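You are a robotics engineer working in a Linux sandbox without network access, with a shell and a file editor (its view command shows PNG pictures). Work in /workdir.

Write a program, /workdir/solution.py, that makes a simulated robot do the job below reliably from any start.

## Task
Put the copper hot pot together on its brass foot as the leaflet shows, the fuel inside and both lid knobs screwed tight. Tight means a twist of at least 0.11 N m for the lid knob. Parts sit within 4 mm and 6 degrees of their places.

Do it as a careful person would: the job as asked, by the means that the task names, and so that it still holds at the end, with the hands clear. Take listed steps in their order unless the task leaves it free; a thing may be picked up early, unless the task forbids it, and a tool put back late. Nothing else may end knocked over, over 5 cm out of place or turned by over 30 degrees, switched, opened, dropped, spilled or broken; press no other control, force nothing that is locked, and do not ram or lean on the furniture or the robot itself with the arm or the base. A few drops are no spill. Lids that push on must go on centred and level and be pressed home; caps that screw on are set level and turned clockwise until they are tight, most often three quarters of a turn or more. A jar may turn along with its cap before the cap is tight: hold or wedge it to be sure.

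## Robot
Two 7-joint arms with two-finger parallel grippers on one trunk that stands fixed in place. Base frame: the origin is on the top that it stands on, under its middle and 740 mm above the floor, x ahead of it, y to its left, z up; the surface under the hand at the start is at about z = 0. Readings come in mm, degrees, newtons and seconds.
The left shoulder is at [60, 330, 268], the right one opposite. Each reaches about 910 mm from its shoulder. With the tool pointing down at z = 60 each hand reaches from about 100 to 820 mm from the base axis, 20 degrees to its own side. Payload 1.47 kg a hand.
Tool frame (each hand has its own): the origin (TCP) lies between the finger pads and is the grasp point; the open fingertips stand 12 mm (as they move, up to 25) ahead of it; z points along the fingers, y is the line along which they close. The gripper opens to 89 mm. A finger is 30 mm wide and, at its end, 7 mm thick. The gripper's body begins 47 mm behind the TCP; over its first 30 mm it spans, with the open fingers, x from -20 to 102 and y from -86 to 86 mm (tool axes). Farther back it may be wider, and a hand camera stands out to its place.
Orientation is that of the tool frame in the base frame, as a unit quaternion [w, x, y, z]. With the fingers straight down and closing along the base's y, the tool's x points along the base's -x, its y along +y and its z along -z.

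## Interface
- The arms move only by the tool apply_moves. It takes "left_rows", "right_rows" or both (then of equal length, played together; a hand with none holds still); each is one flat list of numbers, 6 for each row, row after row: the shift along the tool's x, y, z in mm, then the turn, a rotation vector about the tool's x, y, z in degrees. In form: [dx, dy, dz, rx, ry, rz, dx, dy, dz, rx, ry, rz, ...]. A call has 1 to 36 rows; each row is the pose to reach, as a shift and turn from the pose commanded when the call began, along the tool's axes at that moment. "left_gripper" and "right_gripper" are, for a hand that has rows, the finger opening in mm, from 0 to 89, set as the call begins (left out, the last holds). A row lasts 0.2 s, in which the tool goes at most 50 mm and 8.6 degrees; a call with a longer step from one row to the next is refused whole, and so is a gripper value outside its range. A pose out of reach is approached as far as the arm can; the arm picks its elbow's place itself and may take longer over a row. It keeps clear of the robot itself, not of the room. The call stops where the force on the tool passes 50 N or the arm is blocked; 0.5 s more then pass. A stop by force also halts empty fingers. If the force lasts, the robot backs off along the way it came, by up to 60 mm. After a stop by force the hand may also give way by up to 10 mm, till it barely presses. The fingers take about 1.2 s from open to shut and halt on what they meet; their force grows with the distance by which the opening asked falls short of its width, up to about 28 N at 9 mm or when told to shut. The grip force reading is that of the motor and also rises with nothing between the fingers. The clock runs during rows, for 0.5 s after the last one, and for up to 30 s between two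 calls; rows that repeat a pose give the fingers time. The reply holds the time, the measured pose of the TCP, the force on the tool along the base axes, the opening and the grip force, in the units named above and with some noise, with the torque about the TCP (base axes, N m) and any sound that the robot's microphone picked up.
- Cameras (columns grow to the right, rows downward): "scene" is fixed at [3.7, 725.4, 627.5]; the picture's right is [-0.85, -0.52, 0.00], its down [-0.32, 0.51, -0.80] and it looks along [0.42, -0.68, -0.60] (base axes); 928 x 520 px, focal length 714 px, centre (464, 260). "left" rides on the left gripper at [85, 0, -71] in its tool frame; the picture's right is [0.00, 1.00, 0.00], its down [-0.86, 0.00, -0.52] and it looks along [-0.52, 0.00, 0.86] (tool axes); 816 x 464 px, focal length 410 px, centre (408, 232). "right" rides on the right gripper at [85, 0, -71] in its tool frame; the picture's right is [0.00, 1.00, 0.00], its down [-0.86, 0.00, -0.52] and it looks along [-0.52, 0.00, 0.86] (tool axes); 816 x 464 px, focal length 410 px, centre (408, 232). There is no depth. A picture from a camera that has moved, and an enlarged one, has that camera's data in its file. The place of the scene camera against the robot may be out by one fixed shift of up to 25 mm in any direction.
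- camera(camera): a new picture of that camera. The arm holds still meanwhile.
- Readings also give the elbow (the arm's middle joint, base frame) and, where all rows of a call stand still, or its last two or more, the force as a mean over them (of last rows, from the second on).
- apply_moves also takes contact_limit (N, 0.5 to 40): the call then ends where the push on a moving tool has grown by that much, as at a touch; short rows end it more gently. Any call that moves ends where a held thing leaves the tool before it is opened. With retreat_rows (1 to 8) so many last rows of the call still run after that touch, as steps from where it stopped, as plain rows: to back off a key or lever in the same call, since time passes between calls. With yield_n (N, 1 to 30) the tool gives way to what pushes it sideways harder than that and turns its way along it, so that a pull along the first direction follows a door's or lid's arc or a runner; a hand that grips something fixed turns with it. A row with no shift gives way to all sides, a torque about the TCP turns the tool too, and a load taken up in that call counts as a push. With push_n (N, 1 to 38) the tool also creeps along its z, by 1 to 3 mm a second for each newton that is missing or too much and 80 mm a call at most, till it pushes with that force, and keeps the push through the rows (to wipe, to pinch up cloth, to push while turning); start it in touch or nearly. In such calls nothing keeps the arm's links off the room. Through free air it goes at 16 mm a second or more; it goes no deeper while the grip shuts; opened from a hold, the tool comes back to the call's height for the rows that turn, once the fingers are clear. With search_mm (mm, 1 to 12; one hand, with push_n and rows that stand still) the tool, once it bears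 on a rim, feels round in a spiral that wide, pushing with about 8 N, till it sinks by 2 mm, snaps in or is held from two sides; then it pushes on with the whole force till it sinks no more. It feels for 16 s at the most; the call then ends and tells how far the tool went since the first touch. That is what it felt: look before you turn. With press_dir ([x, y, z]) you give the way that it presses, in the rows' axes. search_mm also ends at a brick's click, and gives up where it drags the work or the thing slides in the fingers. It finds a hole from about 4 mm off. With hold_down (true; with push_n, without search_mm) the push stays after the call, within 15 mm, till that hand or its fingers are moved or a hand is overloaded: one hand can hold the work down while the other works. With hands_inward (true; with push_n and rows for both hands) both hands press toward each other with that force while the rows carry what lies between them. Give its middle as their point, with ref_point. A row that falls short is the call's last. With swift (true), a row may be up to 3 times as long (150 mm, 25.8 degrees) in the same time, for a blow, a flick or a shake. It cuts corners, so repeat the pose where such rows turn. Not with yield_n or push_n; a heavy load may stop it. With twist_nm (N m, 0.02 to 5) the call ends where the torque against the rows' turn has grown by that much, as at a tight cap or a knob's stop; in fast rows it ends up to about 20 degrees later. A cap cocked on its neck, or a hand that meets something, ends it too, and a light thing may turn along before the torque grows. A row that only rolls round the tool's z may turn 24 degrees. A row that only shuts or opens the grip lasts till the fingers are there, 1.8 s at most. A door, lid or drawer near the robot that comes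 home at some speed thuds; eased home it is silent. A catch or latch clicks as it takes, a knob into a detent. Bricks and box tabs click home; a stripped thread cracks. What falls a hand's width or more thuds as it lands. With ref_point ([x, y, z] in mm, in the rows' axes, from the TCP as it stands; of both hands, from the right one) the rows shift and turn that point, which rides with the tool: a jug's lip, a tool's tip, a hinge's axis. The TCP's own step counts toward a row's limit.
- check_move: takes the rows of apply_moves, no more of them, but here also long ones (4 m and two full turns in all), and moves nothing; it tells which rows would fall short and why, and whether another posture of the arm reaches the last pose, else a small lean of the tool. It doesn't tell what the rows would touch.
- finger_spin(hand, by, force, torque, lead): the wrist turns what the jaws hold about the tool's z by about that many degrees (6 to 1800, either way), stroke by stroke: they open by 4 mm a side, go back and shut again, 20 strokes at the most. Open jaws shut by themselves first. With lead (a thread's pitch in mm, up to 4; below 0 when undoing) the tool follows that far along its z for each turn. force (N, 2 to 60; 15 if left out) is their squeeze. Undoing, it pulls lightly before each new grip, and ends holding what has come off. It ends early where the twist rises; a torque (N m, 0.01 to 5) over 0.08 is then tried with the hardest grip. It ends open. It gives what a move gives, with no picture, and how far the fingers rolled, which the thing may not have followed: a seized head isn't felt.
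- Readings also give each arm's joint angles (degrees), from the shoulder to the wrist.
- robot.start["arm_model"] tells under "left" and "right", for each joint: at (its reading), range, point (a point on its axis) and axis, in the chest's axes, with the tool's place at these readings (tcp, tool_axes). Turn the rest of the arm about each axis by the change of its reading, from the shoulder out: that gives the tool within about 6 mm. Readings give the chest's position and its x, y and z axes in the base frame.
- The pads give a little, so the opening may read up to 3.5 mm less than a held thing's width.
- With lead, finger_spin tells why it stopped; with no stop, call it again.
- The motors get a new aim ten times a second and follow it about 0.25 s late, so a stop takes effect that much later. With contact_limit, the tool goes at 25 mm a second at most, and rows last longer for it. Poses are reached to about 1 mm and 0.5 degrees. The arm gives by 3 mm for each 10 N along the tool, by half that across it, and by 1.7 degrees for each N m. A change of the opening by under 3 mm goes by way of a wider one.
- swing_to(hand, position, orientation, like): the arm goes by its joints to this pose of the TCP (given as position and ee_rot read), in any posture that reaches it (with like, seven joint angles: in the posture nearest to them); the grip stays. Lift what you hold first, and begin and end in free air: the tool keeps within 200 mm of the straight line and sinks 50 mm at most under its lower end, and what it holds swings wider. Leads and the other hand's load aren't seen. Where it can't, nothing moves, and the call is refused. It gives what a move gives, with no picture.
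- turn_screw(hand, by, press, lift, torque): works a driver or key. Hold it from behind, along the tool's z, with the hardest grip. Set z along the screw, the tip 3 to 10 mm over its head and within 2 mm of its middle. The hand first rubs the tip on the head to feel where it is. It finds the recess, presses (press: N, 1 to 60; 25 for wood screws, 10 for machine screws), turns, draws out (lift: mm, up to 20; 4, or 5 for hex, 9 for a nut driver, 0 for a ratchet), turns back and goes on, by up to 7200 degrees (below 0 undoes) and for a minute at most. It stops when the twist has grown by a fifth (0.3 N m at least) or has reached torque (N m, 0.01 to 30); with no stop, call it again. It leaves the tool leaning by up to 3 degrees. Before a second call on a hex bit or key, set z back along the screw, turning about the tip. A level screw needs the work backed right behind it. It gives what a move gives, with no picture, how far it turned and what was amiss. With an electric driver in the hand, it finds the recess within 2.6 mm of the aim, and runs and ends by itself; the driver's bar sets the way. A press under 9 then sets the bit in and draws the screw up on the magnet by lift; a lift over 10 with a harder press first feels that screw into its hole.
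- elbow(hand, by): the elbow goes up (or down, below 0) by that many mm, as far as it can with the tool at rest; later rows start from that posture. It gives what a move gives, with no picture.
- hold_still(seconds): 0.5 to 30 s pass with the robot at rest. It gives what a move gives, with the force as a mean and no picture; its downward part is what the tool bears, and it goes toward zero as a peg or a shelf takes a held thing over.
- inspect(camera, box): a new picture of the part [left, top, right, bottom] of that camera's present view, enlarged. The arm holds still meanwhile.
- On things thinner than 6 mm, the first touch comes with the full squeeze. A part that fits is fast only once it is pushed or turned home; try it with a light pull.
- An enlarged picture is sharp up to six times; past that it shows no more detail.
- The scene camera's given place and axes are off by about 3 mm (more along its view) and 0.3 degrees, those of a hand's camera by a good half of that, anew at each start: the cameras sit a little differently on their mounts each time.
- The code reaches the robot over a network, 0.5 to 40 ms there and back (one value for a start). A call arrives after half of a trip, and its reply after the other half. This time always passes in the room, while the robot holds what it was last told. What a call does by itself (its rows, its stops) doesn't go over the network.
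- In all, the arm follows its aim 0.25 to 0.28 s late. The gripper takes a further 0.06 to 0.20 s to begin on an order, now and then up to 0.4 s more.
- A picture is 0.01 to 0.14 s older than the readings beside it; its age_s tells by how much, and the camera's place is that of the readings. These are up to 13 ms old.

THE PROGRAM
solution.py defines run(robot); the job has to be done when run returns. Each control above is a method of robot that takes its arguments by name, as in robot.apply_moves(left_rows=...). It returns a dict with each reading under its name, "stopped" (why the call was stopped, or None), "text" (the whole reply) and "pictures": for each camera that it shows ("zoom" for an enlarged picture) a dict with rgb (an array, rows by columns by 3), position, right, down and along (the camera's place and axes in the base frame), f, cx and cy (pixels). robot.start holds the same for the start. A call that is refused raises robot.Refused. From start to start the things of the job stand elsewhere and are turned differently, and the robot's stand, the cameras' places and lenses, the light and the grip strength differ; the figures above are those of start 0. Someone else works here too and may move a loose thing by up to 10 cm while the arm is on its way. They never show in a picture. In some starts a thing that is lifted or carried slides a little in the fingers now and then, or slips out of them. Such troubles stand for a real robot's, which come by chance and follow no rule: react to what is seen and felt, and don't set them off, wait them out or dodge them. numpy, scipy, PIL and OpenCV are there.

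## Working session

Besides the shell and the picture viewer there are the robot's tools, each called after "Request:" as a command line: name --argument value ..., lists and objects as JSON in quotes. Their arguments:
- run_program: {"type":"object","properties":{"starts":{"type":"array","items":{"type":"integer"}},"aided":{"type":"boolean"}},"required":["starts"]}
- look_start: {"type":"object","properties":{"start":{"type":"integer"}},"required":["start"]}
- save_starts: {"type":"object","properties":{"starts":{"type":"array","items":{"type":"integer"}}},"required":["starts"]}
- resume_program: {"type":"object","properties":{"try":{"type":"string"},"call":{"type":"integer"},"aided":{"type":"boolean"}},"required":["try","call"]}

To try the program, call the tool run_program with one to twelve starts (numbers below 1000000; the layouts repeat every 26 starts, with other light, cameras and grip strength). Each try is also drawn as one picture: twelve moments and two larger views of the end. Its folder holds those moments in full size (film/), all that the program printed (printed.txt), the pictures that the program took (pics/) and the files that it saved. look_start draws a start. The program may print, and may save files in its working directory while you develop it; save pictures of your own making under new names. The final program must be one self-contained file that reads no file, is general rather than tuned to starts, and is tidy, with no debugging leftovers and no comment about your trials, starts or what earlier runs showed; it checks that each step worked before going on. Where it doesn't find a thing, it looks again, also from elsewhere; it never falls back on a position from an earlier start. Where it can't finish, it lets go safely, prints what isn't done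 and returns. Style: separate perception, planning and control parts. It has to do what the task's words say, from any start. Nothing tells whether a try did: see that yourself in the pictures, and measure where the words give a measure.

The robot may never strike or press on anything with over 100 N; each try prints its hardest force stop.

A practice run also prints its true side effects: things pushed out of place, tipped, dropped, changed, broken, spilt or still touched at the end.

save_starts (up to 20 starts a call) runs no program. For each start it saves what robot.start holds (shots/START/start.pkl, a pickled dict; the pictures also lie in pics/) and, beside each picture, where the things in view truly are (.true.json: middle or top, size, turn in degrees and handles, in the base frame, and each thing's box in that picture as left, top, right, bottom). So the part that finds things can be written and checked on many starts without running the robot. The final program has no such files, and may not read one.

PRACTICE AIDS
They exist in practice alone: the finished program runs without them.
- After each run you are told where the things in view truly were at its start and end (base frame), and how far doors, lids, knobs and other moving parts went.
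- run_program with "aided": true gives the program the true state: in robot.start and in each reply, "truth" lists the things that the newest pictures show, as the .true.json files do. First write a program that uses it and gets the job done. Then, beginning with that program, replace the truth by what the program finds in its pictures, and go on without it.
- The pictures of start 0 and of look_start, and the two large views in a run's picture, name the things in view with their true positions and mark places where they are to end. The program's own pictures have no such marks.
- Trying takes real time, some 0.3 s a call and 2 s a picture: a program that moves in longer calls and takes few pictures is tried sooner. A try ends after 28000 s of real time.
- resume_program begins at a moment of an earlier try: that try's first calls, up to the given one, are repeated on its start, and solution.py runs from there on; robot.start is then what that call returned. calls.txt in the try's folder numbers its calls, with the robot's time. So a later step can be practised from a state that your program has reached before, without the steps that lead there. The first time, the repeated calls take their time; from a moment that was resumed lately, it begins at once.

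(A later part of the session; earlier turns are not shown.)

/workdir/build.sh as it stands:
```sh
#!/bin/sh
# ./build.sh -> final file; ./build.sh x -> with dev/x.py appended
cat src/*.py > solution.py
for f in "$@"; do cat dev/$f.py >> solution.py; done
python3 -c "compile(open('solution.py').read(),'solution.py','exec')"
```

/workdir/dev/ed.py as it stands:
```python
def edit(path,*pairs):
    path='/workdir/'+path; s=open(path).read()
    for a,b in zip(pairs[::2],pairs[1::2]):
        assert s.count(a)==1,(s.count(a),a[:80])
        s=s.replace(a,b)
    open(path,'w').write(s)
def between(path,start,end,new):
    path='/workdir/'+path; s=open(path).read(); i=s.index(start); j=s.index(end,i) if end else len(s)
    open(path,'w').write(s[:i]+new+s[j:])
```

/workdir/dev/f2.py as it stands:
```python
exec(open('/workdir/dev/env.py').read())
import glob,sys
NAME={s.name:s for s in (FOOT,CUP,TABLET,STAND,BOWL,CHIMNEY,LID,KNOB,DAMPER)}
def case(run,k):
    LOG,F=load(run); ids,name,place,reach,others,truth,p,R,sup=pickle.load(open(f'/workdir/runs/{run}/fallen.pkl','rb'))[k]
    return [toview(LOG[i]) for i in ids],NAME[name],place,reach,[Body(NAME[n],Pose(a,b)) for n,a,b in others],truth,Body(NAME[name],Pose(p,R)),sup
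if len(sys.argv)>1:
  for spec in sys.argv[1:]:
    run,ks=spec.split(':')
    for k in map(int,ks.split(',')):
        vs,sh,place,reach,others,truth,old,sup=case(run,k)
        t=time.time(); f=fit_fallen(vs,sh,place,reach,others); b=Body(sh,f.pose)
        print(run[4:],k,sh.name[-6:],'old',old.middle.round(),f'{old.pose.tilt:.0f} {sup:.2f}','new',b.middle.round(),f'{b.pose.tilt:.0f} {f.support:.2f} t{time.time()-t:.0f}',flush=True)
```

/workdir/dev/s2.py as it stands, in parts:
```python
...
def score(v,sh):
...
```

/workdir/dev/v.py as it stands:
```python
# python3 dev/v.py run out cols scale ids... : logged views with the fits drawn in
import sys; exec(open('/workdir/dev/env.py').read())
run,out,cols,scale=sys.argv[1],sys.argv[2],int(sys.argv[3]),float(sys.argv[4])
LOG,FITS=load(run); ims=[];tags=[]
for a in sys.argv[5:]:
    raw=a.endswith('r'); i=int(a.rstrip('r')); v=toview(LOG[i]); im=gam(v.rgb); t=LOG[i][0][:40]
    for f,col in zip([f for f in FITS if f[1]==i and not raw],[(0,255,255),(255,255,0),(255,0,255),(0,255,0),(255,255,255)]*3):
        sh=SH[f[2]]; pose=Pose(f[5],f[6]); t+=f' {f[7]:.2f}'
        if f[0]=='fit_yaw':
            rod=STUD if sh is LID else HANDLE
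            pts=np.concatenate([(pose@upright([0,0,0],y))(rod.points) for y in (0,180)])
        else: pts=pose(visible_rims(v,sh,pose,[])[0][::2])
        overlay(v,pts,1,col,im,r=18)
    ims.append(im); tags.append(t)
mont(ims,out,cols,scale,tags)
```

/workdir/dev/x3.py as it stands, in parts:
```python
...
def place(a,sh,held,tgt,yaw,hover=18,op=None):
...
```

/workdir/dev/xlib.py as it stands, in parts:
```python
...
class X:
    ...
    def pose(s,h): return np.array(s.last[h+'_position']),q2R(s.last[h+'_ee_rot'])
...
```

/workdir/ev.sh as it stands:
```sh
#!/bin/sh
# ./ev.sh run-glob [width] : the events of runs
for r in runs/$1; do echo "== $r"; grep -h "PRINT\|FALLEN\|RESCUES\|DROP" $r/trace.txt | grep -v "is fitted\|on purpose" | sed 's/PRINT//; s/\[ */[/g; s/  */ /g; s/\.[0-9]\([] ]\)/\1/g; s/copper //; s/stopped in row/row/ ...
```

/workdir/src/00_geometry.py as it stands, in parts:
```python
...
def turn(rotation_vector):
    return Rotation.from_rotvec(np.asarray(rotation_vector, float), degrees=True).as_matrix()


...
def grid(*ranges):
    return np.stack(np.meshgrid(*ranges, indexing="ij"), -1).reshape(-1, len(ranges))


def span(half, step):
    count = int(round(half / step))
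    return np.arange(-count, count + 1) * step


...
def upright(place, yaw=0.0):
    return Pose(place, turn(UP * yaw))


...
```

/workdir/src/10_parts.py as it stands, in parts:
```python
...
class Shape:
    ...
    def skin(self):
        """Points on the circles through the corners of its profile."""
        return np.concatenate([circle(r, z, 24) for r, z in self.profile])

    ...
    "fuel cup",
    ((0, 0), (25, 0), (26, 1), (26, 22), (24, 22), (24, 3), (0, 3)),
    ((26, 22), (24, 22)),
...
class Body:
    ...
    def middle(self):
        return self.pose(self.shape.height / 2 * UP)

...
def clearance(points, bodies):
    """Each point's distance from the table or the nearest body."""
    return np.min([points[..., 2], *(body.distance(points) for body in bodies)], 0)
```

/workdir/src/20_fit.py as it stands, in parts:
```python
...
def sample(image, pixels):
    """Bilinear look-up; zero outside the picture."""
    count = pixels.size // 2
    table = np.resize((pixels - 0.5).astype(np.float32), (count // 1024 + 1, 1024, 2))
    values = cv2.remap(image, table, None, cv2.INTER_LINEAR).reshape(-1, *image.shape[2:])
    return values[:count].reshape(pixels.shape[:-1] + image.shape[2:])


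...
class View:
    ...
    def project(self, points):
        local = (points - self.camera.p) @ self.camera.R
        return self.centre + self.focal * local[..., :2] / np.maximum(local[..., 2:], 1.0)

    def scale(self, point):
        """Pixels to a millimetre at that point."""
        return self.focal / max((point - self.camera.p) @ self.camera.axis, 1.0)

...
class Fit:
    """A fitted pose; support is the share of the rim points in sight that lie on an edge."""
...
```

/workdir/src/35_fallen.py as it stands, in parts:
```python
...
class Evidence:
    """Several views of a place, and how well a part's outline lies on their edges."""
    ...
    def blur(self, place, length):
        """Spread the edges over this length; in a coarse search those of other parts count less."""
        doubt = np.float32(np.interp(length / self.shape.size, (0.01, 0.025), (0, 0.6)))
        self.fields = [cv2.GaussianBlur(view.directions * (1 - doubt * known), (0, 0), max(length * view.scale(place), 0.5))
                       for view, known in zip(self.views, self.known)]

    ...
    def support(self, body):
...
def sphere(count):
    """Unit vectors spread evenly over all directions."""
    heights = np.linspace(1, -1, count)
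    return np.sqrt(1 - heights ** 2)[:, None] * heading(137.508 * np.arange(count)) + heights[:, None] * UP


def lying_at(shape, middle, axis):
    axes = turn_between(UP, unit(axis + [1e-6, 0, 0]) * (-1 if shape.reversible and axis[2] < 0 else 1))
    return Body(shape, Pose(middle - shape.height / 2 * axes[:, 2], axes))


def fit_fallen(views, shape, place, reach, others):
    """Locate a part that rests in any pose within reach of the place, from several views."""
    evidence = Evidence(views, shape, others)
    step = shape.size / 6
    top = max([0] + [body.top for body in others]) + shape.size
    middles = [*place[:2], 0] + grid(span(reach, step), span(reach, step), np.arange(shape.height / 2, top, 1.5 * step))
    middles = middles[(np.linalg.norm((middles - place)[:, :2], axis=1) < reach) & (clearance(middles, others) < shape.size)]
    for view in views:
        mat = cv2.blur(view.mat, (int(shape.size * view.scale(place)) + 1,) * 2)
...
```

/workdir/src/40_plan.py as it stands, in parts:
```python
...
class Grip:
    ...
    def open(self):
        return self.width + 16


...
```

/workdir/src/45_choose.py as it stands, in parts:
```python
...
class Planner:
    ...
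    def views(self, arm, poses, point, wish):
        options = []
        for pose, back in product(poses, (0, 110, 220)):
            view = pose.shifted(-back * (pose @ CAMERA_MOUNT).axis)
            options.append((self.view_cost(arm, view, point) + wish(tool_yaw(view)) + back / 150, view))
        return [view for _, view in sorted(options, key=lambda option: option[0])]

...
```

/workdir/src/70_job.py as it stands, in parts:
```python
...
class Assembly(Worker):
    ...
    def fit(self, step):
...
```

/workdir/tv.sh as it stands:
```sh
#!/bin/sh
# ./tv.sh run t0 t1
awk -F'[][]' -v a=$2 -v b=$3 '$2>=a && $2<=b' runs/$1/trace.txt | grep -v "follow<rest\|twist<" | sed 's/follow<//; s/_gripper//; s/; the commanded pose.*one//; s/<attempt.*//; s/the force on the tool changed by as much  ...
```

Request:
run_program --starts '[150,131,135,136,137,138,141,142,144,146]'

```text
start 150: the program ran to its end; ended at 586 s after 504 calls; force stops 0; side effects: none; picture: runs/021_start150/film.png
truly, at the start (base frame, mm): brass foot middle [248.0, 420.0, 7.0], turned -90.0 degrees; fuel cup middle [432.0, 509.0, 11.0], turned 102.0 degrees; fuel tablet middle [407.0, 434.0, 9.0], turned -10.0 degrees; vented stand middle [357.0, 641.0, 29.0], turned 94.0 degrees; copper bowl middle [51.0, 571.0, 38.0], turned -172.0 degrees; copper chimney middle [427.0, 339.0, 35.0], turned 84.0 degrees; ring lid middle [246.0, 144.0, 16.0], turned -162.0 degrees; brass damper middle [453.0, 126.0, 16.0], turned -100.0 degrees; lid knob middle [263.0, 576.0, 13.0], turned 92.0 degrees; lid knob middle [106.0, 426.0, 13.0], turned 38.0 degrees; bitter melon ring middle [106.0, 858.0, 13.0], turned 90.0 degrees; bitter melon ring middle [179.0, 858.0,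 13.0], turned 107.0 degrees; pierced corn round middle [106.0, 932.0, 17.0], turned 90.0 degrees; bitter melon ring middle [252.0, 858.0, 13.0], turned 124.0 degrees; pierced corn round middle [179.0, 932.0, 17.0], turned 107.0 degrees; food tray middle [216.0, 895.0, 6.0], turned -90.0 degrees
truly, at the end (base frame, mm): brass foot middle [248.0, 420.0, 7.0], turned -90.0 degrees; copper bowl middle [249.0, 421.0, 94.0], turned 119.0 degrees; copper chimney middle [249.0, 421.0, 153.0], turned 113.0 degrees; ring lid middle [249.0, 420.0, 122.0], turned -60.0 degrees; brass damper middle [250.0, 421.0, 196.0], turned -55.0 degrees; lid knob middle [216.0, 476.0, 128.0], turned -117.0 degrees; lid knob middle [281.0, 363.0, 128.0], turned -53.0 degrees; bitter melon ring middle [179.0, 858.0, 13.0], turned 107.0 degrees; bitter melon ring middle [106.0, 858.0, 13.0], turned 90.0 degrees; food tray middle [216.0, 895.0, 6.0], turned -90.0 degrees; square pot middle [296.0, -325.0, 32.0], turned -90.0 degrees; pierced corn round middle [252.0, 932.0, 17.0], turned 124.0 degrees; pierced corn round middle [179.0, 932.0, 17.0], turned 107.0 degrees
[584] The hot pot is together.

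start 131: the program ran to its end; ended at 593 s after 488 calls; force stops 0; side effects: none; picture: runs/021_start131/film.png
truly, at the start (base frame, mm): brass foot middle [269.0, 268.0, 7.0], turned -97.0 degrees; fuel cup middle [231.0, 438.0, 11.0], turned -178.0 degrees; fuel tablet middle [416.0, 515.0, 9.0], turned 31.0 degrees; vented stand middle [372.0, 628.0, 29.0], turned 83.0 degrees; copper bowl middle [172.0, 602.0, 38.0], turned -24.0 degrees; copper chimney middle [358.0, 418.0, 35.0], turned 81.0 degrees; ring lid middle [201.0, 57.0, 16.0], turned 26.0 degrees; brass damper middle [412.0, 94.0, 16.0], turned -31.0 degrees; lid knob middle [473.0, 421.0, 13.0], turned 127.0 degrees; lid knob middle [559.0, 83.0, 13.0], turned -118.0 degrees; slotted divider middle [346.0, -86.0, 37.0], turned 0.0 degrees; bitter melon ring middle [156.0, 808.0, 13.0], turned 90.0 degrees; slotted divider middle [346.0, -121.0, 37.0], turned 0.0 degrees; pierced corn round middle [156.0, 882.0, 17.0], turned 90.0 degrees; slotted divider middle [346.0, -156.0, 37.0], turned 0.0 degrees; bitter melon ring middle [229.0, 808.0, 13.0], turned 107.0 degrees
truly, at the end (base frame, mm): brass foot middle [269.0, 268.0, 7.0], turned -97.0 degrees; copper bowl middle [269.0, 268.0, 94.0], turned -111.0 degrees; copper chimney middle [269.0, 268.0, 153.0], turned 48.0 degrees; ring lid middle [268.0, 267.0, 122.0], turned 73.0 degrees; brass damper middle [270.0, 268.0, 196.0], turned -25.0 degrees; lid knob middle [249.0, 205.0, 128.0], turned -87.0 degrees; lid knob middle [287.0, 329.0, 128.0], turned 41.0 degrees; bitter melon ring middle [229.0, 808.0, 13.0], turned 107.0 degrees; bitter melon ring middle [302.0, 808.0, 13.0], turned 124.0 degrees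; bitter melon ring middle [375.0, 808.0, 13.0], turned 141.0 degrees; food tray middle [266.0, 845.0, 6.0], turned -90.0 degrees; square pot middle [346.0, -375.0, 32.0], turned -90.0 degrees
[590] The hot pot is together.

start 135: the program ran to its end; ended at 597 s after 501 calls; force stops 0; side effects: none; picture: runs/021_start135/film.png
truly, at the start (base frame, mm): brass foot middle [277.0, 83.0, 7.0], turned -68.0 degrees; fuel cup middle [425.0, 227.0, 11.0], turned 103.0 degrees; fuel tablet middle [466.0, 154.0, 9.0], turned -178.0 degrees; vented stand middle [454.0, 322.0, 29.0], turned 87.0 degrees; copper bowl middle [245.0, 307.0, 38.0], turned 32.0 degrees; copper chimney middle [436.0, -27.0, 35.0], turned 44.0 degrees; ring lid middle [288.0, -118.0, 16.0], turned -86.0 degrees; brass damper middle [427.0, -152.0, 16.0], turned -71.0 degrees; lid knob middle [494.0, -136.0, 13.0], turned -95.0 degrees; lid knob middle [455.0, -291.0, 13.0], turned 43.0 degrees; bitter melon ring middle [375.0, 508.0, 13.0], turned 141.0 degrees; copper pot leaflet middle [635.0, 82.0, 133.0], turned -88.0 degrees; bitter melon ring middle [303.0, 508.0, 13.0], turned 124.0 degrees; slotted divider middle [346.0, -386.0, 37.0], turned 0.0 degrees; bitter melon ring middle [229.0, 508.0, 13.0], turned 107.0 degrees; food tray middle [266.0, 545.0, 6.0], turned -90.0 degrees
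truly, at the end (base frame, mm): brass foot middle [277.0, 83.0, 7.0], turned -68.0 degrees; fuel cup middle [277.0, 83.0, 17.0], turned 73.0 degrees; fuel tablet middle [276.0, 84.0, 19.0], turned 151.0 degrees; vented stand middle [278.0, 82.0, 35.0], turned 60.0 degrees; copper bowl middle [279.0, 81.0, 94.0], turned -30.0 degrees; copper chimney middle [279.0, 81.0, 153.0], turned 44.0 degrees; ring lid middle [278.0, 82.0, 122.0], turned -30.0 degrees; brass damper middle [278.0, 80.0, 196.0], turned -41.0 degrees; lid knob middle [334.0, 50.0, 128.0], turned 175.0 degrees; lid knob middle [221.0, 115.0, 128.0], turned -47.0 degrees; pierced corn round middle [229.0, 582.0, 17.0], turned 107.0 degrees; pierced corn round middle [157.0, 582.0, 17.0], turned 90.0 degrees; pierced corn round middle [303.0, 582.0, 17.0], turned 124.0 degrees; pierced lotus slice middle [208.0, 695.0, 12.0], turned 141.0 degrees; fish cake tube middle [131.0, 695.0, 17.0], turned 141.0 degrees; bitter melon ring middle [229.0, 508.0, 13.0], turned 107.0 degrees
[592] The hot pot is together.

start 136: the program ran to its end; ended at 615 s after 499 calls; force stops 0; side effects: none; picture: runs/021_start136/film.png
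truly, at the start (base frame, mm): brass foot middle [234.0, 46.0, 7.0], turned 76.0 degrees; fuel cup middle [468.0, 159.0, 11.0], turned 68.0 degrees; fuel tablet middle [422.0, 84.0, 9.0], turned 87.0 degrees; vented stand middle [442.0, 308.0, 29.0], turned -77.0 degrees; copper bowl middle [237.0, 261.0, 38.0], turned 166.0 degrees; copper chimney middle [559.0, -226.0, 35.0], turned -97.0 degrees; ring lid middle [271.0, -211.0, 16.0], turned 97.0 degrees; brass damper middle [430.0, -69.0, 16.0], turned 176.0 degrees; lid knob middle [418.0, -1.0, 13.0], turned -82.0 degrees; lid knob middle [347.0, -90.0, 13.0], turned -169.0 degrees; copper pot leaflet middle [630.0, 70.0, 133.0], turned -90.0 degrees; slotted divider middle [346.0, -386.0, 37.0], turned 0.0 degrees; slotted divider middle [346.0, -421.0, 37.0], turned 0.0 degrees; slotted divider middle [346.0, -456.0, 37.0], turned 0.0 degrees; divider rack middle [346.0, -439.0, 14.0], turned -90.0 degrees
truly, at the end (base frame, mm): brass foot middle [234.0, 46.0, 7.0], turned 76.0 degrees; fuel cup middle [234.0, 46.0, 17.0], turned 38.0 degrees; fuel tablet middle [233.0, 47.0, 19.0], turned 69.0 degrees; vented stand middle [234.0, 45.0, 35.0], turned -138.0 degrees; copper bowl middle [233.0, 47.0, 94.0], turned 148.0 degrees; copper chimney middle [233.0, 47.0, 153.0], turned -38.0 degrees; ring lid middle [233.0, 46.0, 122.0], turned 149.0 degrees; brass damper middle [234.0, 47.0, 196.0], turned -153.0 degrees; lid knob middle [178.0, 80.0, 128.0], turned 135.0 degrees; lid knob middle [289.0, 12.0, 128.0], turned 114.0 degrees; pierced corn round middle [229.0, 582.0, 17.0], turned 107.0 degrees; pierced corn round middle [156.0, 582.0, 17.0], turned 90.0 degrees; pierced corn round middle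 [302.0, 582.0, 17.0], turned 124.0 degrees; pierced lotus slice middle [208.0, 695.0, 12.0], turned 141.0 degrees; bitter melon ring middle [229.0, 508.0, 13.0], turned 107.0 degrees; fish cake tube middle [131.0, 695.0, 17.0], turned 141.0 degrees
[606] The hot pot is together.

start 137: the program ran to its end; ended at 706 s after 578 calls; force stops 0; side effects: none; picture: runs/021_start137/film.png
truly, at the start (base frame, mm): brass foot middle [298.0, 70.0, 7.0], turned -90.0 degrees; fuel cup middle [464.0, 164.0, 11.0], turned -126.0 degrees; fuel tablet middle [445.0, 85.0, 9.0], turned 79.0 degrees; vented stand middle [446.0, 288.0, 29.0], turned 77.0 degrees; copper bowl middle [243.0, 268.0, 38.0], turned -24.0 degrees; copper chimney middle [368.0, -93.0, 35.0], turned -29.0 degrees; ring lid middle [188.0, -128.0, 16.0], turned -12.0 degrees; brass damper middle [479.0, -26.0, 16.0], turned -70.0 degrees; lid knob middle [524.0, -196.0, 13.0], turned -146.0 degrees; lid knob middle [400.0, -199.0, 13.0], turned 146.0 degrees; copper pot leaflet middle [635.0, 114.0, 133.0], turned -89.0 degrees; slotted divider middle [346.0, -386.0, 37.0], turned 0.0 degrees; bitter melon ring middle [375.0, 508.0, 13.0], turned 141.0 degrees; slotted divider middle [346.0, -421.0, 37.0], turned 0.0 degrees; bitter melon ring middle [302.0, 508.0, 13.0], turned 124.0 degrees; slotted divider middle [346.0, -456.0, 37.0], turned 0.0 degrees
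truly, at the end (base frame, mm): brass foot middle [298.0, 70.0, 7.0], turned -90.0 degrees; fuel cup middle [299.0, 71.0, 17.0], turned -118.0 degrees; fuel tablet middle [298.0, 70.0, 19.0], turned 65.0 degrees; vented stand middle [298.0, 70.0, 35.0], turned 30.0 degrees; copper bowl middle [299.0, 71.0, 94.0], turned -36.0 degrees; copper chimney middle [299.0, 72.0, 153.0], turned -18.0 degrees; ring lid middle [298.0, 70.0, 122.0], turned -32.0 degrees; brass damper middle [299.0, 71.0, 196.0], turned -39.0 degrees; lid knob middle [243.0, 105.0, 128.0], turned 133.0 degrees; lid knob middle [353.0, 36.0, 128.0], turned 64.0 degrees; pierced corn round middle [229.0, 582.0, 17.0], turned 107.0 degrees; pierced corn round middle [156.0, 582.0, 17.0], turned 90.0 degrees; pierced corn round middle [302.0, 582.0, 17.0], turned 124.0 degrees; pierced lotus slice middle [208.0, 695.0, 12.0], turned 141.0 degrees; bitter melon ring middle [229.0, 508.0, 13.0], turned 107.0 degrees; fish cake tube middle [131.0, 695.0, 17.0], turned 141.0 degrees
[700] The hot pot is together.

start 138: the program ran to its end; ended at 575 s after 458 calls; force stops 0; side effects: none; picture: runs/021_start138/film.png
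truly, at the start (base frame, mm): brass foot middle [265.0, 65.0, 7.0], turned -96.0 degrees; fuel cup middle [451.0, 179.0, 11.0], turned -111.0 degrees; fuel tablet middle [478.0, 71.0, 9.0], turned 83.0 degrees; vented stand middle [451.0, 286.0, 29.0], turned 104.0 degrees; copper bowl middle [272.0, 293.0, 38.0], turned -3.0 degrees; copper chimney middle [404.0, 101.0, 35.0], turned 90.0 degrees; ring lid middle [249.0, -245.0, 16.0], turned 73.0 degrees; brass damper middle [393.0, -30.0, 16.0], turned -180.0 degrees; lid knob middle [274.0, -94.0, 13.0], turned 54.0 degrees; lid knob middle [434.0, -302.0, 13.0], turned 166.0 degrees; copper pot leaflet middle [633.0, 52.0, 133.0], turned -91.0 degrees; slotted divider middle [346.0, -386.0, 37.0], turned 0.0 degrees; bitter melon ring middle [375.0, 508.0, 13.0], turned 141.0 degrees; slotted divider middle [346.0, -422.0, 37.0], turned 0.0 degrees; bitter melon ring middle [303.0, 508.0, 13.0], turned 124.0 degrees
truly, at the end (base frame, mm): brass foot middle [265.0, 65.0, 7.0], turned -96.0 degrees; fuel cup middle [266.0, 66.0, 17.0], turned -141.0 degrees; vented stand middle [267.0, 65.0, 35.0], turned 60.0 degrees; copper bowl middle [267.0, 63.0, 94.0], turned 43.0 degrees; copper chimney middle [267.0, 64.0, 153.0], turned 73.0 degrees; ring lid middle [266.0, 64.0, 122.0], turned 43.0 degrees; brass damper middle [267.0, 64.0, 196.0], turned -178.0 degrees; lid knob middle [219.0, 19.0, 128.0], turned -37.0 degrees; lid knob middle [313.0, 108.0, 128.0], turned -45.0 degrees; pierced corn round middle [229.0, 582.0, 17.0], turned 107.0 degrees; pierced corn round middle [157.0, 582.0, 17.0], turned 90.0 degrees; pierced corn round middle [303.0, 582.0, 17.0], turned 124.0 degrees; pierced lotus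 slice middle [208.0, 695.0, 12.0], turned 141.0 degrees; bitter melon ring middle [229.0, 508.0, 13.0], turned 107.0 degrees; square pot middle [346.0, -675.0, 32.0], turned -90.0 degrees; slotted divider middle [346.0, -492.0, 37.0], turned 0.0 degrees
[570] The hot pot is together.

start 141: the program ran to its end; ended at 557 s after 442 calls; force stops 0; side effects: none; picture: runs/021_start141/film.png
truly, at the start (base frame, mm): brass foot middle [284.0, 268.0, 7.0], turned -97.0 degrees; fuel cup middle [441.0, 371.0, 11.0], turned 91.0 degrees; fuel tablet middle [421.0, 238.0, 9.0], turned -127.0 degrees; vented stand middle [420.0, 515.0, 29.0], turned 107.0 degrees; copper bowl middle [221.0, 490.0, 38.0], turned -125.0 degrees; copper chimney middle [424.0, 34.0, 35.0], turned 178.0 degrees; ring lid middle [262.0, 41.0, 16.0], turned 170.0 degrees; brass damper middle [454.0, 138.0, 16.0], turned -157.0 degrees; lid knob middle [444.0, -60.0, 13.0], turned 159.0 degrees; lid knob middle [532.0, 25.0, 13.0], turned -15.0 degrees; copper pot leaflet middle [630.0, 270.0, 133.0], turned -90.0 degrees; bitter melon ring middle [375.0, 708.0, 13.0], turned 141.0 degrees; bitter melon ring middle [302.0, 708.0, 13.0], turned 124.0 degrees; slotted divider middle [346.0, -186.0, 37.0], turned 0.0 degrees; bitter melon ring middle [229.0, 708.0, 13.0], turned 107.0 degrees; pierced corn round middle [375.0, 782.0, 17.0], turned 141.0 degrees
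truly, at the end (base frame, mm): brass foot middle [284.0, 268.0, 7.0], turned -97.0 degrees; vented stand middle [286.0, 267.0, 35.0], turned 59.0 degrees; copper bowl middle [285.0, 267.0, 94.0], turned -107.0 degrees; copper chimney middle [285.0, 267.0, 153.0], turned -154.0 degrees; ring lid middle [284.0, 268.0, 122.0], turned -105.0 degrees; brass damper middle [285.0, 267.0, 196.0], turned -142.0 degrees; lid knob middle [301.0, 331.0, 128.0], turned -93.0 degrees; lid knob middle [268.0, 205.0, 128.0], turned 28.0 degrees; bitter melon ring middle [229.0, 708.0, 13.0], turned 107.0 degrees; bitter melon ring middle [302.0, 708.0, 13.0], turned 124.0 degrees; food tray middle [266.0, 745.0, 6.0], turned -90.0 degrees; square pot middle [346.0, -475.0, 32.0], turned -90.0 degrees; bitter melon ring middle [375.0, 708.0, 13.0], turned 141.0 degrees
[553] The hot pot is together.

start 142: the program ran to its end; ended at 596 s after 506 calls; force stops 0; side effects: none; picture: runs/021_start142/film.png
truly, at the start (base frame, mm): brass foot middle [261.0, 359.0, 7.0], turned -102.0 degrees; fuel cup middle [423.0, 473.0, 11.0], turned -99.0 degrees; fuel tablet middle [489.0, 402.0, 9.0], turned -165.0 degrees; vented stand middle [442.0, 596.0, 29.0], turned 21.0 degrees; copper bowl middle [198.0, 580.0, 38.0], turned 48.0 degrees; copper chimney middle [466.0, 327.0, 35.0], turned -179.0 degrees; ring lid middle [296.0, 141.0, 16.0], turned 18.0 degrees; brass damper middle [394.0, 326.0, 16.0], turned 93.0 degrees; lid knob middle [386.0, 9.0, 13.0], turned -6.0 degrees; lid knob middle [463.0, 216.0, 13.0], turned 151.0 degrees; slotted divider middle [346.0, -86.0, 37.0], turned 0.0 degrees; slotted divider middle [346.0, -121.0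, 37.0], turned 0.0 degrees; slotted divider middle [346.0, -156.0, 37.0], turned 0.0 degrees; divider rack middle [346.0, -139.0, 14.0], turned -90.0 degrees; slotted divider middle [346.0, -191.0, 37.0], turned 0.0 degrees; copper pot leaflet middle [630.0, 339.0, 133.0], turned -89.0 degrees
truly, at the end (base frame, mm): brass foot middle [261.0, 359.0, 7.0], turned -102.0 degrees; vented stand middle [260.0, 359.0, 35.0], turned -12.0 degrees; copper bowl middle [262.0, 358.0, 94.0], turned -93.0 degrees; copper chimney middle [262.0, 358.0, 153.0], turned -166.0 degrees; ring lid middle [261.0, 358.0, 122.0], turned 87.0 degrees; brass damper middle [262.0, 358.0, 196.0], turned 108.0 degrees; lid knob middle [264.0, 423.0, 128.0], turned -99.0 degrees; lid knob middle [258.0, 293.0, 128.0], turned 73.0 degrees; bitter melon ring middle [229.0, 808.0, 13.0], turned 107.0 degrees; bitter melon ring middle [156.0, 808.0, 13.0], turned 90.0 degrees; bitter melon ring middle [302.0, 808.0, 13.0], turned 124.0 degrees; bitter melon ring middle [375.0, 808.0, 13.0], turned 141.0 degrees; food tray middle [266.0, 845.0, 6.0], turned -90.0 degrees; pierced corn round middle [229.0, 882.0, 17.0], turned 107.0 degrees; square pot middle [346.0, -375.0, 32.0], turned -90.0 degrees; pierced corn round middle [302.0, 882.0, 17.0], turned 124.0 degrees
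[593] The hot pot is together.

start 144: the program ran to its end; ended at 533 s after 437 calls; force stops 0; side effects: none; picture: runs/021_start144/film.png
truly, at the start (base frame, mm): brass foot middle [283.0, 409.0, 7.0], turned -106.0 degrees; fuel cup middle [467.0, 441.0, 11.0], turned 23.0 degrees; fuel tablet middle [337.0, 272.0, 9.0], turned 117.0 degrees; vented stand middle [459.0, 705.0, 29.0], turned -27.0 degrees; copper bowl middle [218.0, 612.0, 38.0], turned -98.0 degrees; copper chimney middle [359.0, 548.0, 35.0], turned 171.0 degrees; ring lid middle [319.0, 136.0, 16.0], turned 87.0 degrees; brass damper middle [460.0, 596.0, 16.0], turned -56.0 degrees; lid knob middle [449.0, 283.0, 13.0], turned 73.0 degrees; lid knob middle [443.0, 96.0, 13.0], turned 170.0 degrees; slotted divider middle [346.0, -36.0, 37.0], turned 0.0 degrees; slotted divider middle [346.0, -72.0, 37.0], turned 0.0 degrees; slotted divider middle [346.0, -106.0, 37.0], turned 0.0 degrees; slotted divider middle [346.0, -142.0, 37.0], turned 0.0 degrees; divider rack middle [346.0, -89.0, 14.0], turned -90.0 degrees; bitter melon ring middle [157.0, 858.0, 13.0], turned 90.0 degrees
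truly, at the end (base frame, mm): brass foot middle [283.0, 409.0, 7.0], turned -106.0 degrees; vented stand middle [282.0, 408.0, 35.0], turned 45.0 degrees; copper bowl middle [282.0, 409.0, 94.0], turned -75.0 degrees; copper chimney middle [282.0, 409.0, 153.0], turned 155.0 degrees; ring lid middle [281.0, 408.0, 122.0], turned 104.0 degrees; brass damper middle [282.0, 409.0, 196.0], turned -71.0 degrees; lid knob middle [297.0, 345.0, 128.0], turned -62.0 degrees; lid knob middle [265.0, 471.0, 128.0], turned 80.0 degrees; bitter melon ring middle [375.0, 858.0, 13.0], turned 141.0 degrees; food tray middle [266.0, 895.0, 6.0], turned -90.0 degrees; square pot middle [346.0, -325.0, 32.0], turned -90.0 degrees
[531] The hot pot is together.

start 146: the program ran to its end; ended at 635 s after 538 calls; force stops 0; side effects: none; picture: runs/021_start146/film.png
truly, at the start (base frame, mm): brass foot middle [290.0, 333.0, 7.0], turned -97.0 degrees; fuel cup middle [468.0, 333.0, 11.0], turned 44.0 degrees; fuel tablet middle [434.0, 420.0, 9.0], turned 148.0 degrees; vented stand middle [529.0, 595.0, 29.0], turned 6.0 degrees; copper bowl middle [221.0, 532.0, 38.0], turned 176.0 degrees; copper chimney middle [415.0, 252.0, 35.0], turned 88.0 degrees; ring lid middle [304.0, 108.0, 16.0], turned -161.0 degrees; brass damper middle [470.0, 154.0, 16.0], turned -143.0 degrees; lid knob middle [480.0, 63.0, 13.0], turned 170.0 degrees; lid knob middle [513.0, 10.0, 13.0], turned -164.0 degrees; copper pot leaflet middle [630.0, 320.0, 133.0], turned -90.0 degrees; slotted divider middle [346.0, -136.0, 37.0], turned 0.0 degrees; slotted divider middle [346.0, -171.0, 37.0], turned 0.0 degrees; bitter melon ring middle [375.0, 758.0,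 13.0], turned 141.0 degrees; slotted divider middle [346.0, -206.0, 37.0], turned 0.0 degrees; bitter melon ring middle [302.0, 758.0, 13.0], turned 124.0 degrees
truly, at the end (base frame, mm): brass foot middle [290.0, 333.0, 7.0], turned -97.0 degrees; fuel cup middle [290.0, 332.0, 17.0], turned 14.0 degrees; vented stand middle [291.0, 333.0, 35.0], turned -44.0 degrees; copper bowl middle [292.0, 333.0, 94.0], turned 88.0 degrees; copper chimney middle [292.0, 334.0, 153.0], turned 100.0 degrees; ring lid middle [290.0, 333.0, 122.0], turned -90.0 degrees; brass damper middle [292.0, 334.0, 196.0], turned -113.0 degrees; lid knob middle [290.0, 268.0, 128.0], turned 125.0 degrees; lid knob middle [291.0, 398.0, 128.0], turned -33.0 degrees; bitter melon ring middle [302.0, 758.0, 13.0], turned 124.0 degrees; food tray middle [266.0, 795.0, 6.0], turned -90.0 degrees; bitter melon ring middle [375.0, 758.0, 13.0], turned 141.0 degrees; square pot middle [346.0, -425.0, 32.0], turned -90.0 degrees; pierced corn round middle [375.0, 832.0, 17.0], turned 141.0 degrees
[632] The hot pot is together.
```

```bash
cd /workdir && rm -rf src_v2 && cp -r src src_v2 && ./ev.sh '021_*' 130 | grep -v "hot pot is" | uniq | head -40; for r in runs/021_*; do grep TWIST $r/trace.txt | awk '$NF>=0.17{printf "%s ",$NF}'; echo -n "| "; done
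```

```text
== runs/021_start131
[550] Setback: row 9 (left hand): the held thing left the tool.
== runs/021_start135
[69] The fuel cup stopped 3 mm over its seat.
[108] Setback: the vented stand is no longer under the hand.
[121] The vented stand is not where it was.
== runs/021_start136
[84] Setback: the fuel tablet is no longer under the hand.
[96] The fuel tablet is not where it was.
[269] Setback: row 17 (right hand): the held thing left the tool.
== runs/021_start137
[67] Setback: the fuel cup does not sit right in the fingers.
[81] FALLEN 0 [13, 14, 15] fuel cup at [298. 70. 17.] reach 32 -> [296 69 19. ] tilt 180 sup 0.86 cpu 7 truth []
[81] Moving the fuel cup to a free place; it is tilted by 180 degrees.
[81] RESCUES 75 [('l', '7 w52 lean 15 rest 2.9'), ('l', '7 w52 lean 15 rest 2.9')] cpu 1
[126] Setback: the fuel cup is no longer under the hand.
[136] The fuel cup is not where it was.
== runs/021_start138
== runs/021_start141
== runs/021_start142
[57] Setback: the fuel cup is no longer under the hand.
[64] The fuel cup is not where it was.
== runs/021_start144
== runs/021_start146
[112] Setback: row 16 (left hand): the held thing left the tool.
[214] Setback: row 7 (left hand): the held thing left the tool.
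[244] Setback: row 7 (left hand): the held thing left the tool.
== runs/021_start150
[371] Moving the lid knob to a free place; it is tilted by 0 degrees.
[371] RESCUES 192 [('r', '0 w25 lean 30 rest 0.0'), ('r', '0 w25 lean 30 rest 0.0')] cpu 1
0.182 0.190 | 0.180 0.180 | 0.180 0.175 | 0.190 0.188 | 0.182 0.177 | 0.178 0.205 | 0.180 0.177 | 0.175 0.177 | 0.198 0.170 | 0.192 0.170 | 
```

```bash
cd /workdir && ./tv.sh 021_start137 57 140 150 | grep -v "check\|<park" | sed 's/move<//; s/ J \[.*//; s/F \[[^]]*\] Tz [-0-9.]*//' | head -48
```

```text
[ 58.0] mv l 3 {'left': 68.0} -> [464.2 163.2 56.4] yaw 225 J7 -117 w 68.0  line<grip
[ 58.7] look 11 look_at<grip<pick
[ 58.7] fit_standing 11 fuel cup guess [464.2 163.6 -0.1] -> [463.9 163.5 -0.1] yaw 0.0 tilt 0.0 sup 1.00 n 150
[ 60.7] mv l 6 {'contact_limit': 4} -> [464.1 163.8 34.7] yaw 225 J7 -119 w 68.0  lower<grip<pick
[ 62.6] mv l 1 {'left': 0.0} -> [464. 163.8 34.7] yaw 225 J7 -120 w 51.4  set_fingers<grip<pick
[ 63.6] mv l 2 {} -> [463.2 164.2 50. ] yaw 225 J7 -118 w 51.4  line<rise
[ 65.6] mv l 7 {} -> [297.2 69.6 66.9] yaw 195 J7 -117 w 51.1  travel<seat
[ 67.0] look 12 look_at<seat<fit
[ 67.0] fit_held 12 fuel cup guess [297.3 69.6 31.8] -> [291.6 67.9 33.4] yaw -30.5 tilt 9.9 sup 0.16 n 102
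[ 67.0] fit_held 12 fuel cup guess [297.3 69.6 31.8] -> [301. 70.8 28.4] yaw -35.0 tilt 32.5 sup 0.46 n 106
[ 67.0] PRINT Setback: the fuel cup does not sit right in the fingers.
[ 68.8] mv l 1 {'left': 14.1} -> [297.5 69.5 66.6] yaw 195 J7 -116 w 13.8  set_fingers<free_hands<build
[ 70.1] mv l 4 {} -> [297.5 70. 127.3] yaw 195 J7 -115 w 13.8  free_hands<build<run
[ 72.9] mv l 4 {'left': 89.0} -> [245.8 56.2 174.9] yaw 195 J7 -109 w 88.5  travel<go_to_view
[ 73.6] look 13 views_round<look_closely<search
[ 77.0] mv l 13 {'left': 89.0} -> [298.1 16. 175.2] yaw -90 J7 -38 w 88.5  travel<go_to_view
[ 77.7] look 14 views_round<look_closely<search
[ 80.9] mv l 12 {'left': 89.0} -> [349.2 56. 176.9] yaw -15 J7 27 w 88.5  travel<go_to_view
[ 81.7] look 15 views_round<look_closely<search
[ 81.7] FALLEN 0 [13, 14, 15] fuel cup at [298. 70. 17.] reach 32 -> [296.8 69.5 19. ] tilt 180 sup 0.86
[ 81.7] PRINT Moving the fuel cup to a free place; it is tilted by 180 degrees.
[ 81.7] RESCUES 75 [('l', '7.4 w52 lean 15 rest 2.9'), ('l', '7.5 w52 lean 15 rest 2.9')]
[ 94.9] mv l 23 {'left': 89.0} -> [278.6 59.5 122. ] yaw 207 J7 -81 w 88.5  travel<rescue
[ 96.2] mv l 1 {'left': 64.0} -> [278.6 59.5 121.9] yaw 207 J7 -81 w 64.0  set_fingers<rescue<fetch
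[ 100.9] mv l 19 {'contact_limit': 5} -> [300.1 70.4 37.8] yaw 207 J7 -71 w 64.0  stopped in row 19 (left hand): TOUCH; the c
[ 102.5] mv l 1 {'left': 0.0} -> [300.1 70.2 39.7] yaw 207 J7 -71 w 51.9  set_fingers<rescue<fetch
[ 103.6] mv l 2 {} -> [298.9 71. 53.7] yaw 207 J7 -74 w 51.9  line<rescue
[ 106.6] mv l 11 {} -> [413.6 195.8 50.4] yaw 255 J7 -154 w 51.9  travel<put_down
[ 108.8] mv l 15 {'contact_limit': 4} -> [414.2 195.8 39.7] yaw 255 J7 -155 w 51.9  stopped in row 8 (left hand): TOUCH; th
[ 110.0] mv l 1 {'left': 65.9} -> [413.3 195.1 39.5] yaw 255 J7 -155 w 66.0  set_fingers<let_go<release
[ 111.5] mv l 5 {} -> [412.9 196.2 98. ] yaw 255 J7 -147 w 66.0  line<rise
[ 115.8] mv l 15 {'left': 89.0} -> [361.3 149.5 192.7] yaw 210 J7 -120 w 89.1  travel<go_to_view
[ 116.6] look 16 views_round<look_closely<search
[ 116.6] fit_standing 16 fuel cup guess [408.1 176.6 0. ] -> [408.6 158.6 0.1] yaw 0.0 tilt 0.0 sup 1.00 n 150
[ 118.8] mv l 7 {'left': 89.0} -> [206.8 69.9 156.3] yaw 180 J7 -126 w 89.1  travel<go_to_view
[ 119.6] look 17 audit<fetch<fit
[ 119.6] fit_standing 17 brass foot guess [298. 70. 0.] -> [298.2 70.2 0. ] yaw 0.0 tilt 0.0 sup 0.80 n 528
[ 119.6] plan fuel cup [408.6 158.6 0.1] ('left', 'cost 0.02 best 0.02 yaw -150 lean 0.0 final -165 stroke 0.0', array([298., 70., 6.])) 5664
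[ 122.8] mv l 8 {'left': 89.0} -> [397.8 151.5 114.4] yaw 210 J7 -122 w 89.1  travel<go_to_view
[ 123.6] look 18 look_at<go_and_see<examine
[ 123.6] fit_standing 18 fuel cup guess [408.6 158.6 0.1] -> [408. 158.2 0.1] yaw 0.0 tilt 0.0 sup 1.00 n 150
[ 125.5] mv l 3 {'left': 68.0} -> [408. 158.4 56.4] yaw 210 J7 -124 w 68.0  line<grip
[ 126.2] look 19 look_at<grip<pick
[ 126.2] fit_standing 19 fuel cup guess [408. 158.2 0.1] -> [413.6 160.9 2.7] yaw 0.0 tilt 0.0 sup 0.09 n 150
[ 126.2] PRINT Setback: the fuel cup is no longer under the hand.
[ 127.8] mv l 4 {} -> [408. 157.6 116.9] yaw 210 J7 -124 w 68.0  free_hands<build<run
[ 130.7] mv l 8 {'left': 89.0} -> [207. 70.6 155. ] yaw 180 J7 -126 w 88.6  travel<go_to_view
[ 131.4] look 20 audit<fetch<fit
```

```bash
cd /workdir && python3 dev/v.py 021_start137 v/a.png 3 0.5 12r 13r 14r
```

```text
(no output)
```

View /workdir/v/a.png

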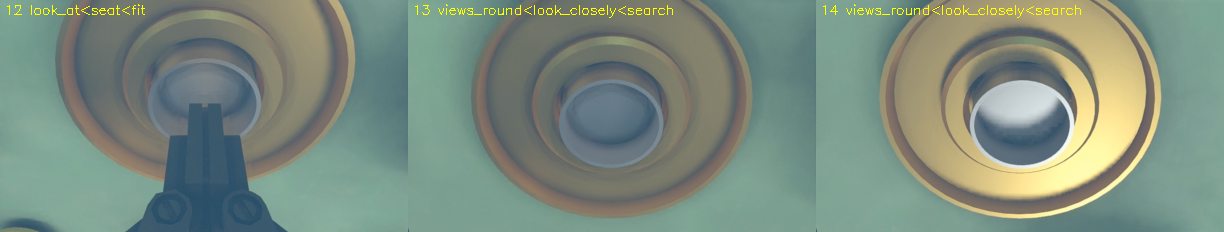

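```bash
cd /workdir && cat > /tmp/e8.py <<'EOF'
exec(open('/workdir/dev/ed.py').read())
between('src/35_fallen.py','def fit_fallen',None,'''def rough_poses(evidence, place, reach):
    """For each direction of the part's axis, its best places within reach: (score, body) pairs."""
    shape, others = evidence.shape, evidence.others
    step = shape.size / 6
    top = max([0] + [body.top for body in others]) + shape.size
    middles = [*place[:2], 0] + grid(span(reach, step), span(reach, step), np.arange(shape.height / 2, top, 1.5 * step))
    middles = middles[(np.linalg.norm((middles - place)[:, :2], axis=1) < reach) & (clearance(middles, others) < shape.size)]
    for view in evidence.views:
        mat = cv2.blur(view.mat, (int(shape.size * view.scale(place)) + 1,) * 2)
        middles = middles[sample(mat, view.project(middles)) < 0.9]
    evidence.blur(place, 0.5 * step)
    found = []
    for axis in sphere(140) if len(middles) else ():
        body = lying_at(shape, middles.mean(0), axis)
        chosen = middles[middles[:, 2] + body.bottom - body.middle[2] > -step]
        if len(chosen):
            scores = evidence.scores(body, chosen - body.middle)
            found += [(scores[index], lying_at(shape, chosen[index], axis)) for index in np.argsort(-scores)[:2]]
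    return found


def improved(evidence, body, spread, random):
    """The best of many poses round the body's that do not sink into anything, and its score."""
    shape = body.shape
    for _ in range(2):
        changes = random.normal(0, spread, (300, 6)) * np.linspace(0, 1, 300)[:, None] ** 0.5
        shifts, turns = changes[:, :3], turn(np.degrees(1.5 * changes[:, 3:] / shape.size))
        skins = (body.pose(shape.skin[::3]) - body.middle) @ turns.transpose(0, 2, 1) + body.middle + shifts[:, None]
        sunk = np.maximum(-clearance(skins, evidence.others).min(1) - 1.5 - spread, 0)
        scores = evidence.scores(body, shifts, turns, evidence.others) - 0.03 * sunk
        best = scores.argmax()
        body = lying_at(shape, body.middle + shifts[best], turns[best] @ body.pose.axis)
    return scores[best], body


def fit_fallen(views, shape, place, reach, others):
    """Locate a part that rests in any pose within reach of the place, from several views."""
    evidence, random = Evidence(views, shape, others), np.random.default_rng(0)
    found = rough_poses(evidence, place, reach)
    for keep, spread in ((30, 0.1), (15, 0.065), (8, 0.04), (4, 0.025), (3, 0.013), (2, 0.007), (2, 0.004)):
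        evidence.blur(place, 0.6 * spread * shape.size)
        bodies = [body for _, body in sorted(found, key=lambda entry: -entry[0])]
        alike = [body for body in bodies if body.pose.axis @ bodies[0].pose.axis > 0]
        flipped = [body for body in bodies if body not in alike]       # these share much of the outline
        found = [improved(evidence, body, spread * shape.size, random) for body in alike[:keep] + flipped[:keep]]
    fits = [evidence.support(body) for _, body in found]
    return max(fits, key=lambda fit: (fit.support - 0.42) * fit.points, default=Fit(upright(place), 0.0, 0))
''')
edit('src/10_parts.py','((0, 0), (25, 0), (26, 1), (26, 22)','((0, 0), (26, 0), (26, 22)')
EOF
python3 /tmp/e8.py; ./build.sh log
(python3 dev/f2.py 021_start137:0 020_start107:0,2,1 020_start106:0,1 018_start9:0 > /tmp/o1 &  python3 dev/f2.py 018_start2:0,1,2,3,4 018_start4:0,1,2 018_start20:0,1,3 > /tmp/o2; wait); cat /tmp/o1 /tmp/o2
```

```text
start137 0 el cup old [297.  70.  19.] 180 0.86 new [297.  70.  17.] 1 0.90 t9
start107 0 ng lid old [223. 381.  16.] 8 0.17 new [222. 383. 121.] 1 0.75 t25
start107 2 ng lid old [224. 382. -34.] 175 0.34 new [222. 383. 122.] 0 0.74 t23
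start107 1 ng lid old [218. 312.  25.] 108 0.17 new [217. 302.  87.] 85 0.18 t9
start106 0 tablet old [245. 370.  38.] 3 0.75 new [245. 370.  38.] 3 0.72 t18
start106 1 tablet old [245. 370.  37.] 2 0.93 new [245. 370.  37.] 2 0.93 t4
start9 0 r bowl old [310. 383.  39.] 3 0.78 new [310. 383.  40.] 4 0.79 t10
start2 0 d knob old [312. 354.  13.] 180 0.92 new [312. 354.  13.] 180 0.93 t21
start2 1 d knob old [381. 285.  13.] 68 0.86 new [381. 285.  13.] 68 0.86 t8
start2 2 d knob old [334. 386.  13.] 179 0.93 new [334. 386.  13.] 179 0.93 t10
start2 3 d knob old [375. 295.  13.] 69 0.87 new [375. 295.  13.] 69 0.87 t8
start2 4 damper old [458. 279.  16.] 125 0.81 new [458. 279.  16.] 126 0.82 t6
start4 0 el cup old [298. 146.  27.] 90 0.91 new [298. 146.  26.] 88 0.82 t5
start4 1  stand old [280. 113.  38.] 12 0.94 new [280. 112.  38.] 12 0.93 t5
start4 2 himney old [381. 118.  23.] 94 0.82 new [381. 118.  23.] 94 0.82 t5
start20 0 ng lid old [276. 219.  16.] 180 0.62 new [276. 219.  16.] 179 0.61 t9
start20 1 ng lid old [276. 220.  14.] 179 0.53 new [276. 220.  15.] 179 0.58 t8
start20 3 ng lid old [276. 220.  15.] 179 0.57 new [275. 220.  16.] 179 0.57 t8
```

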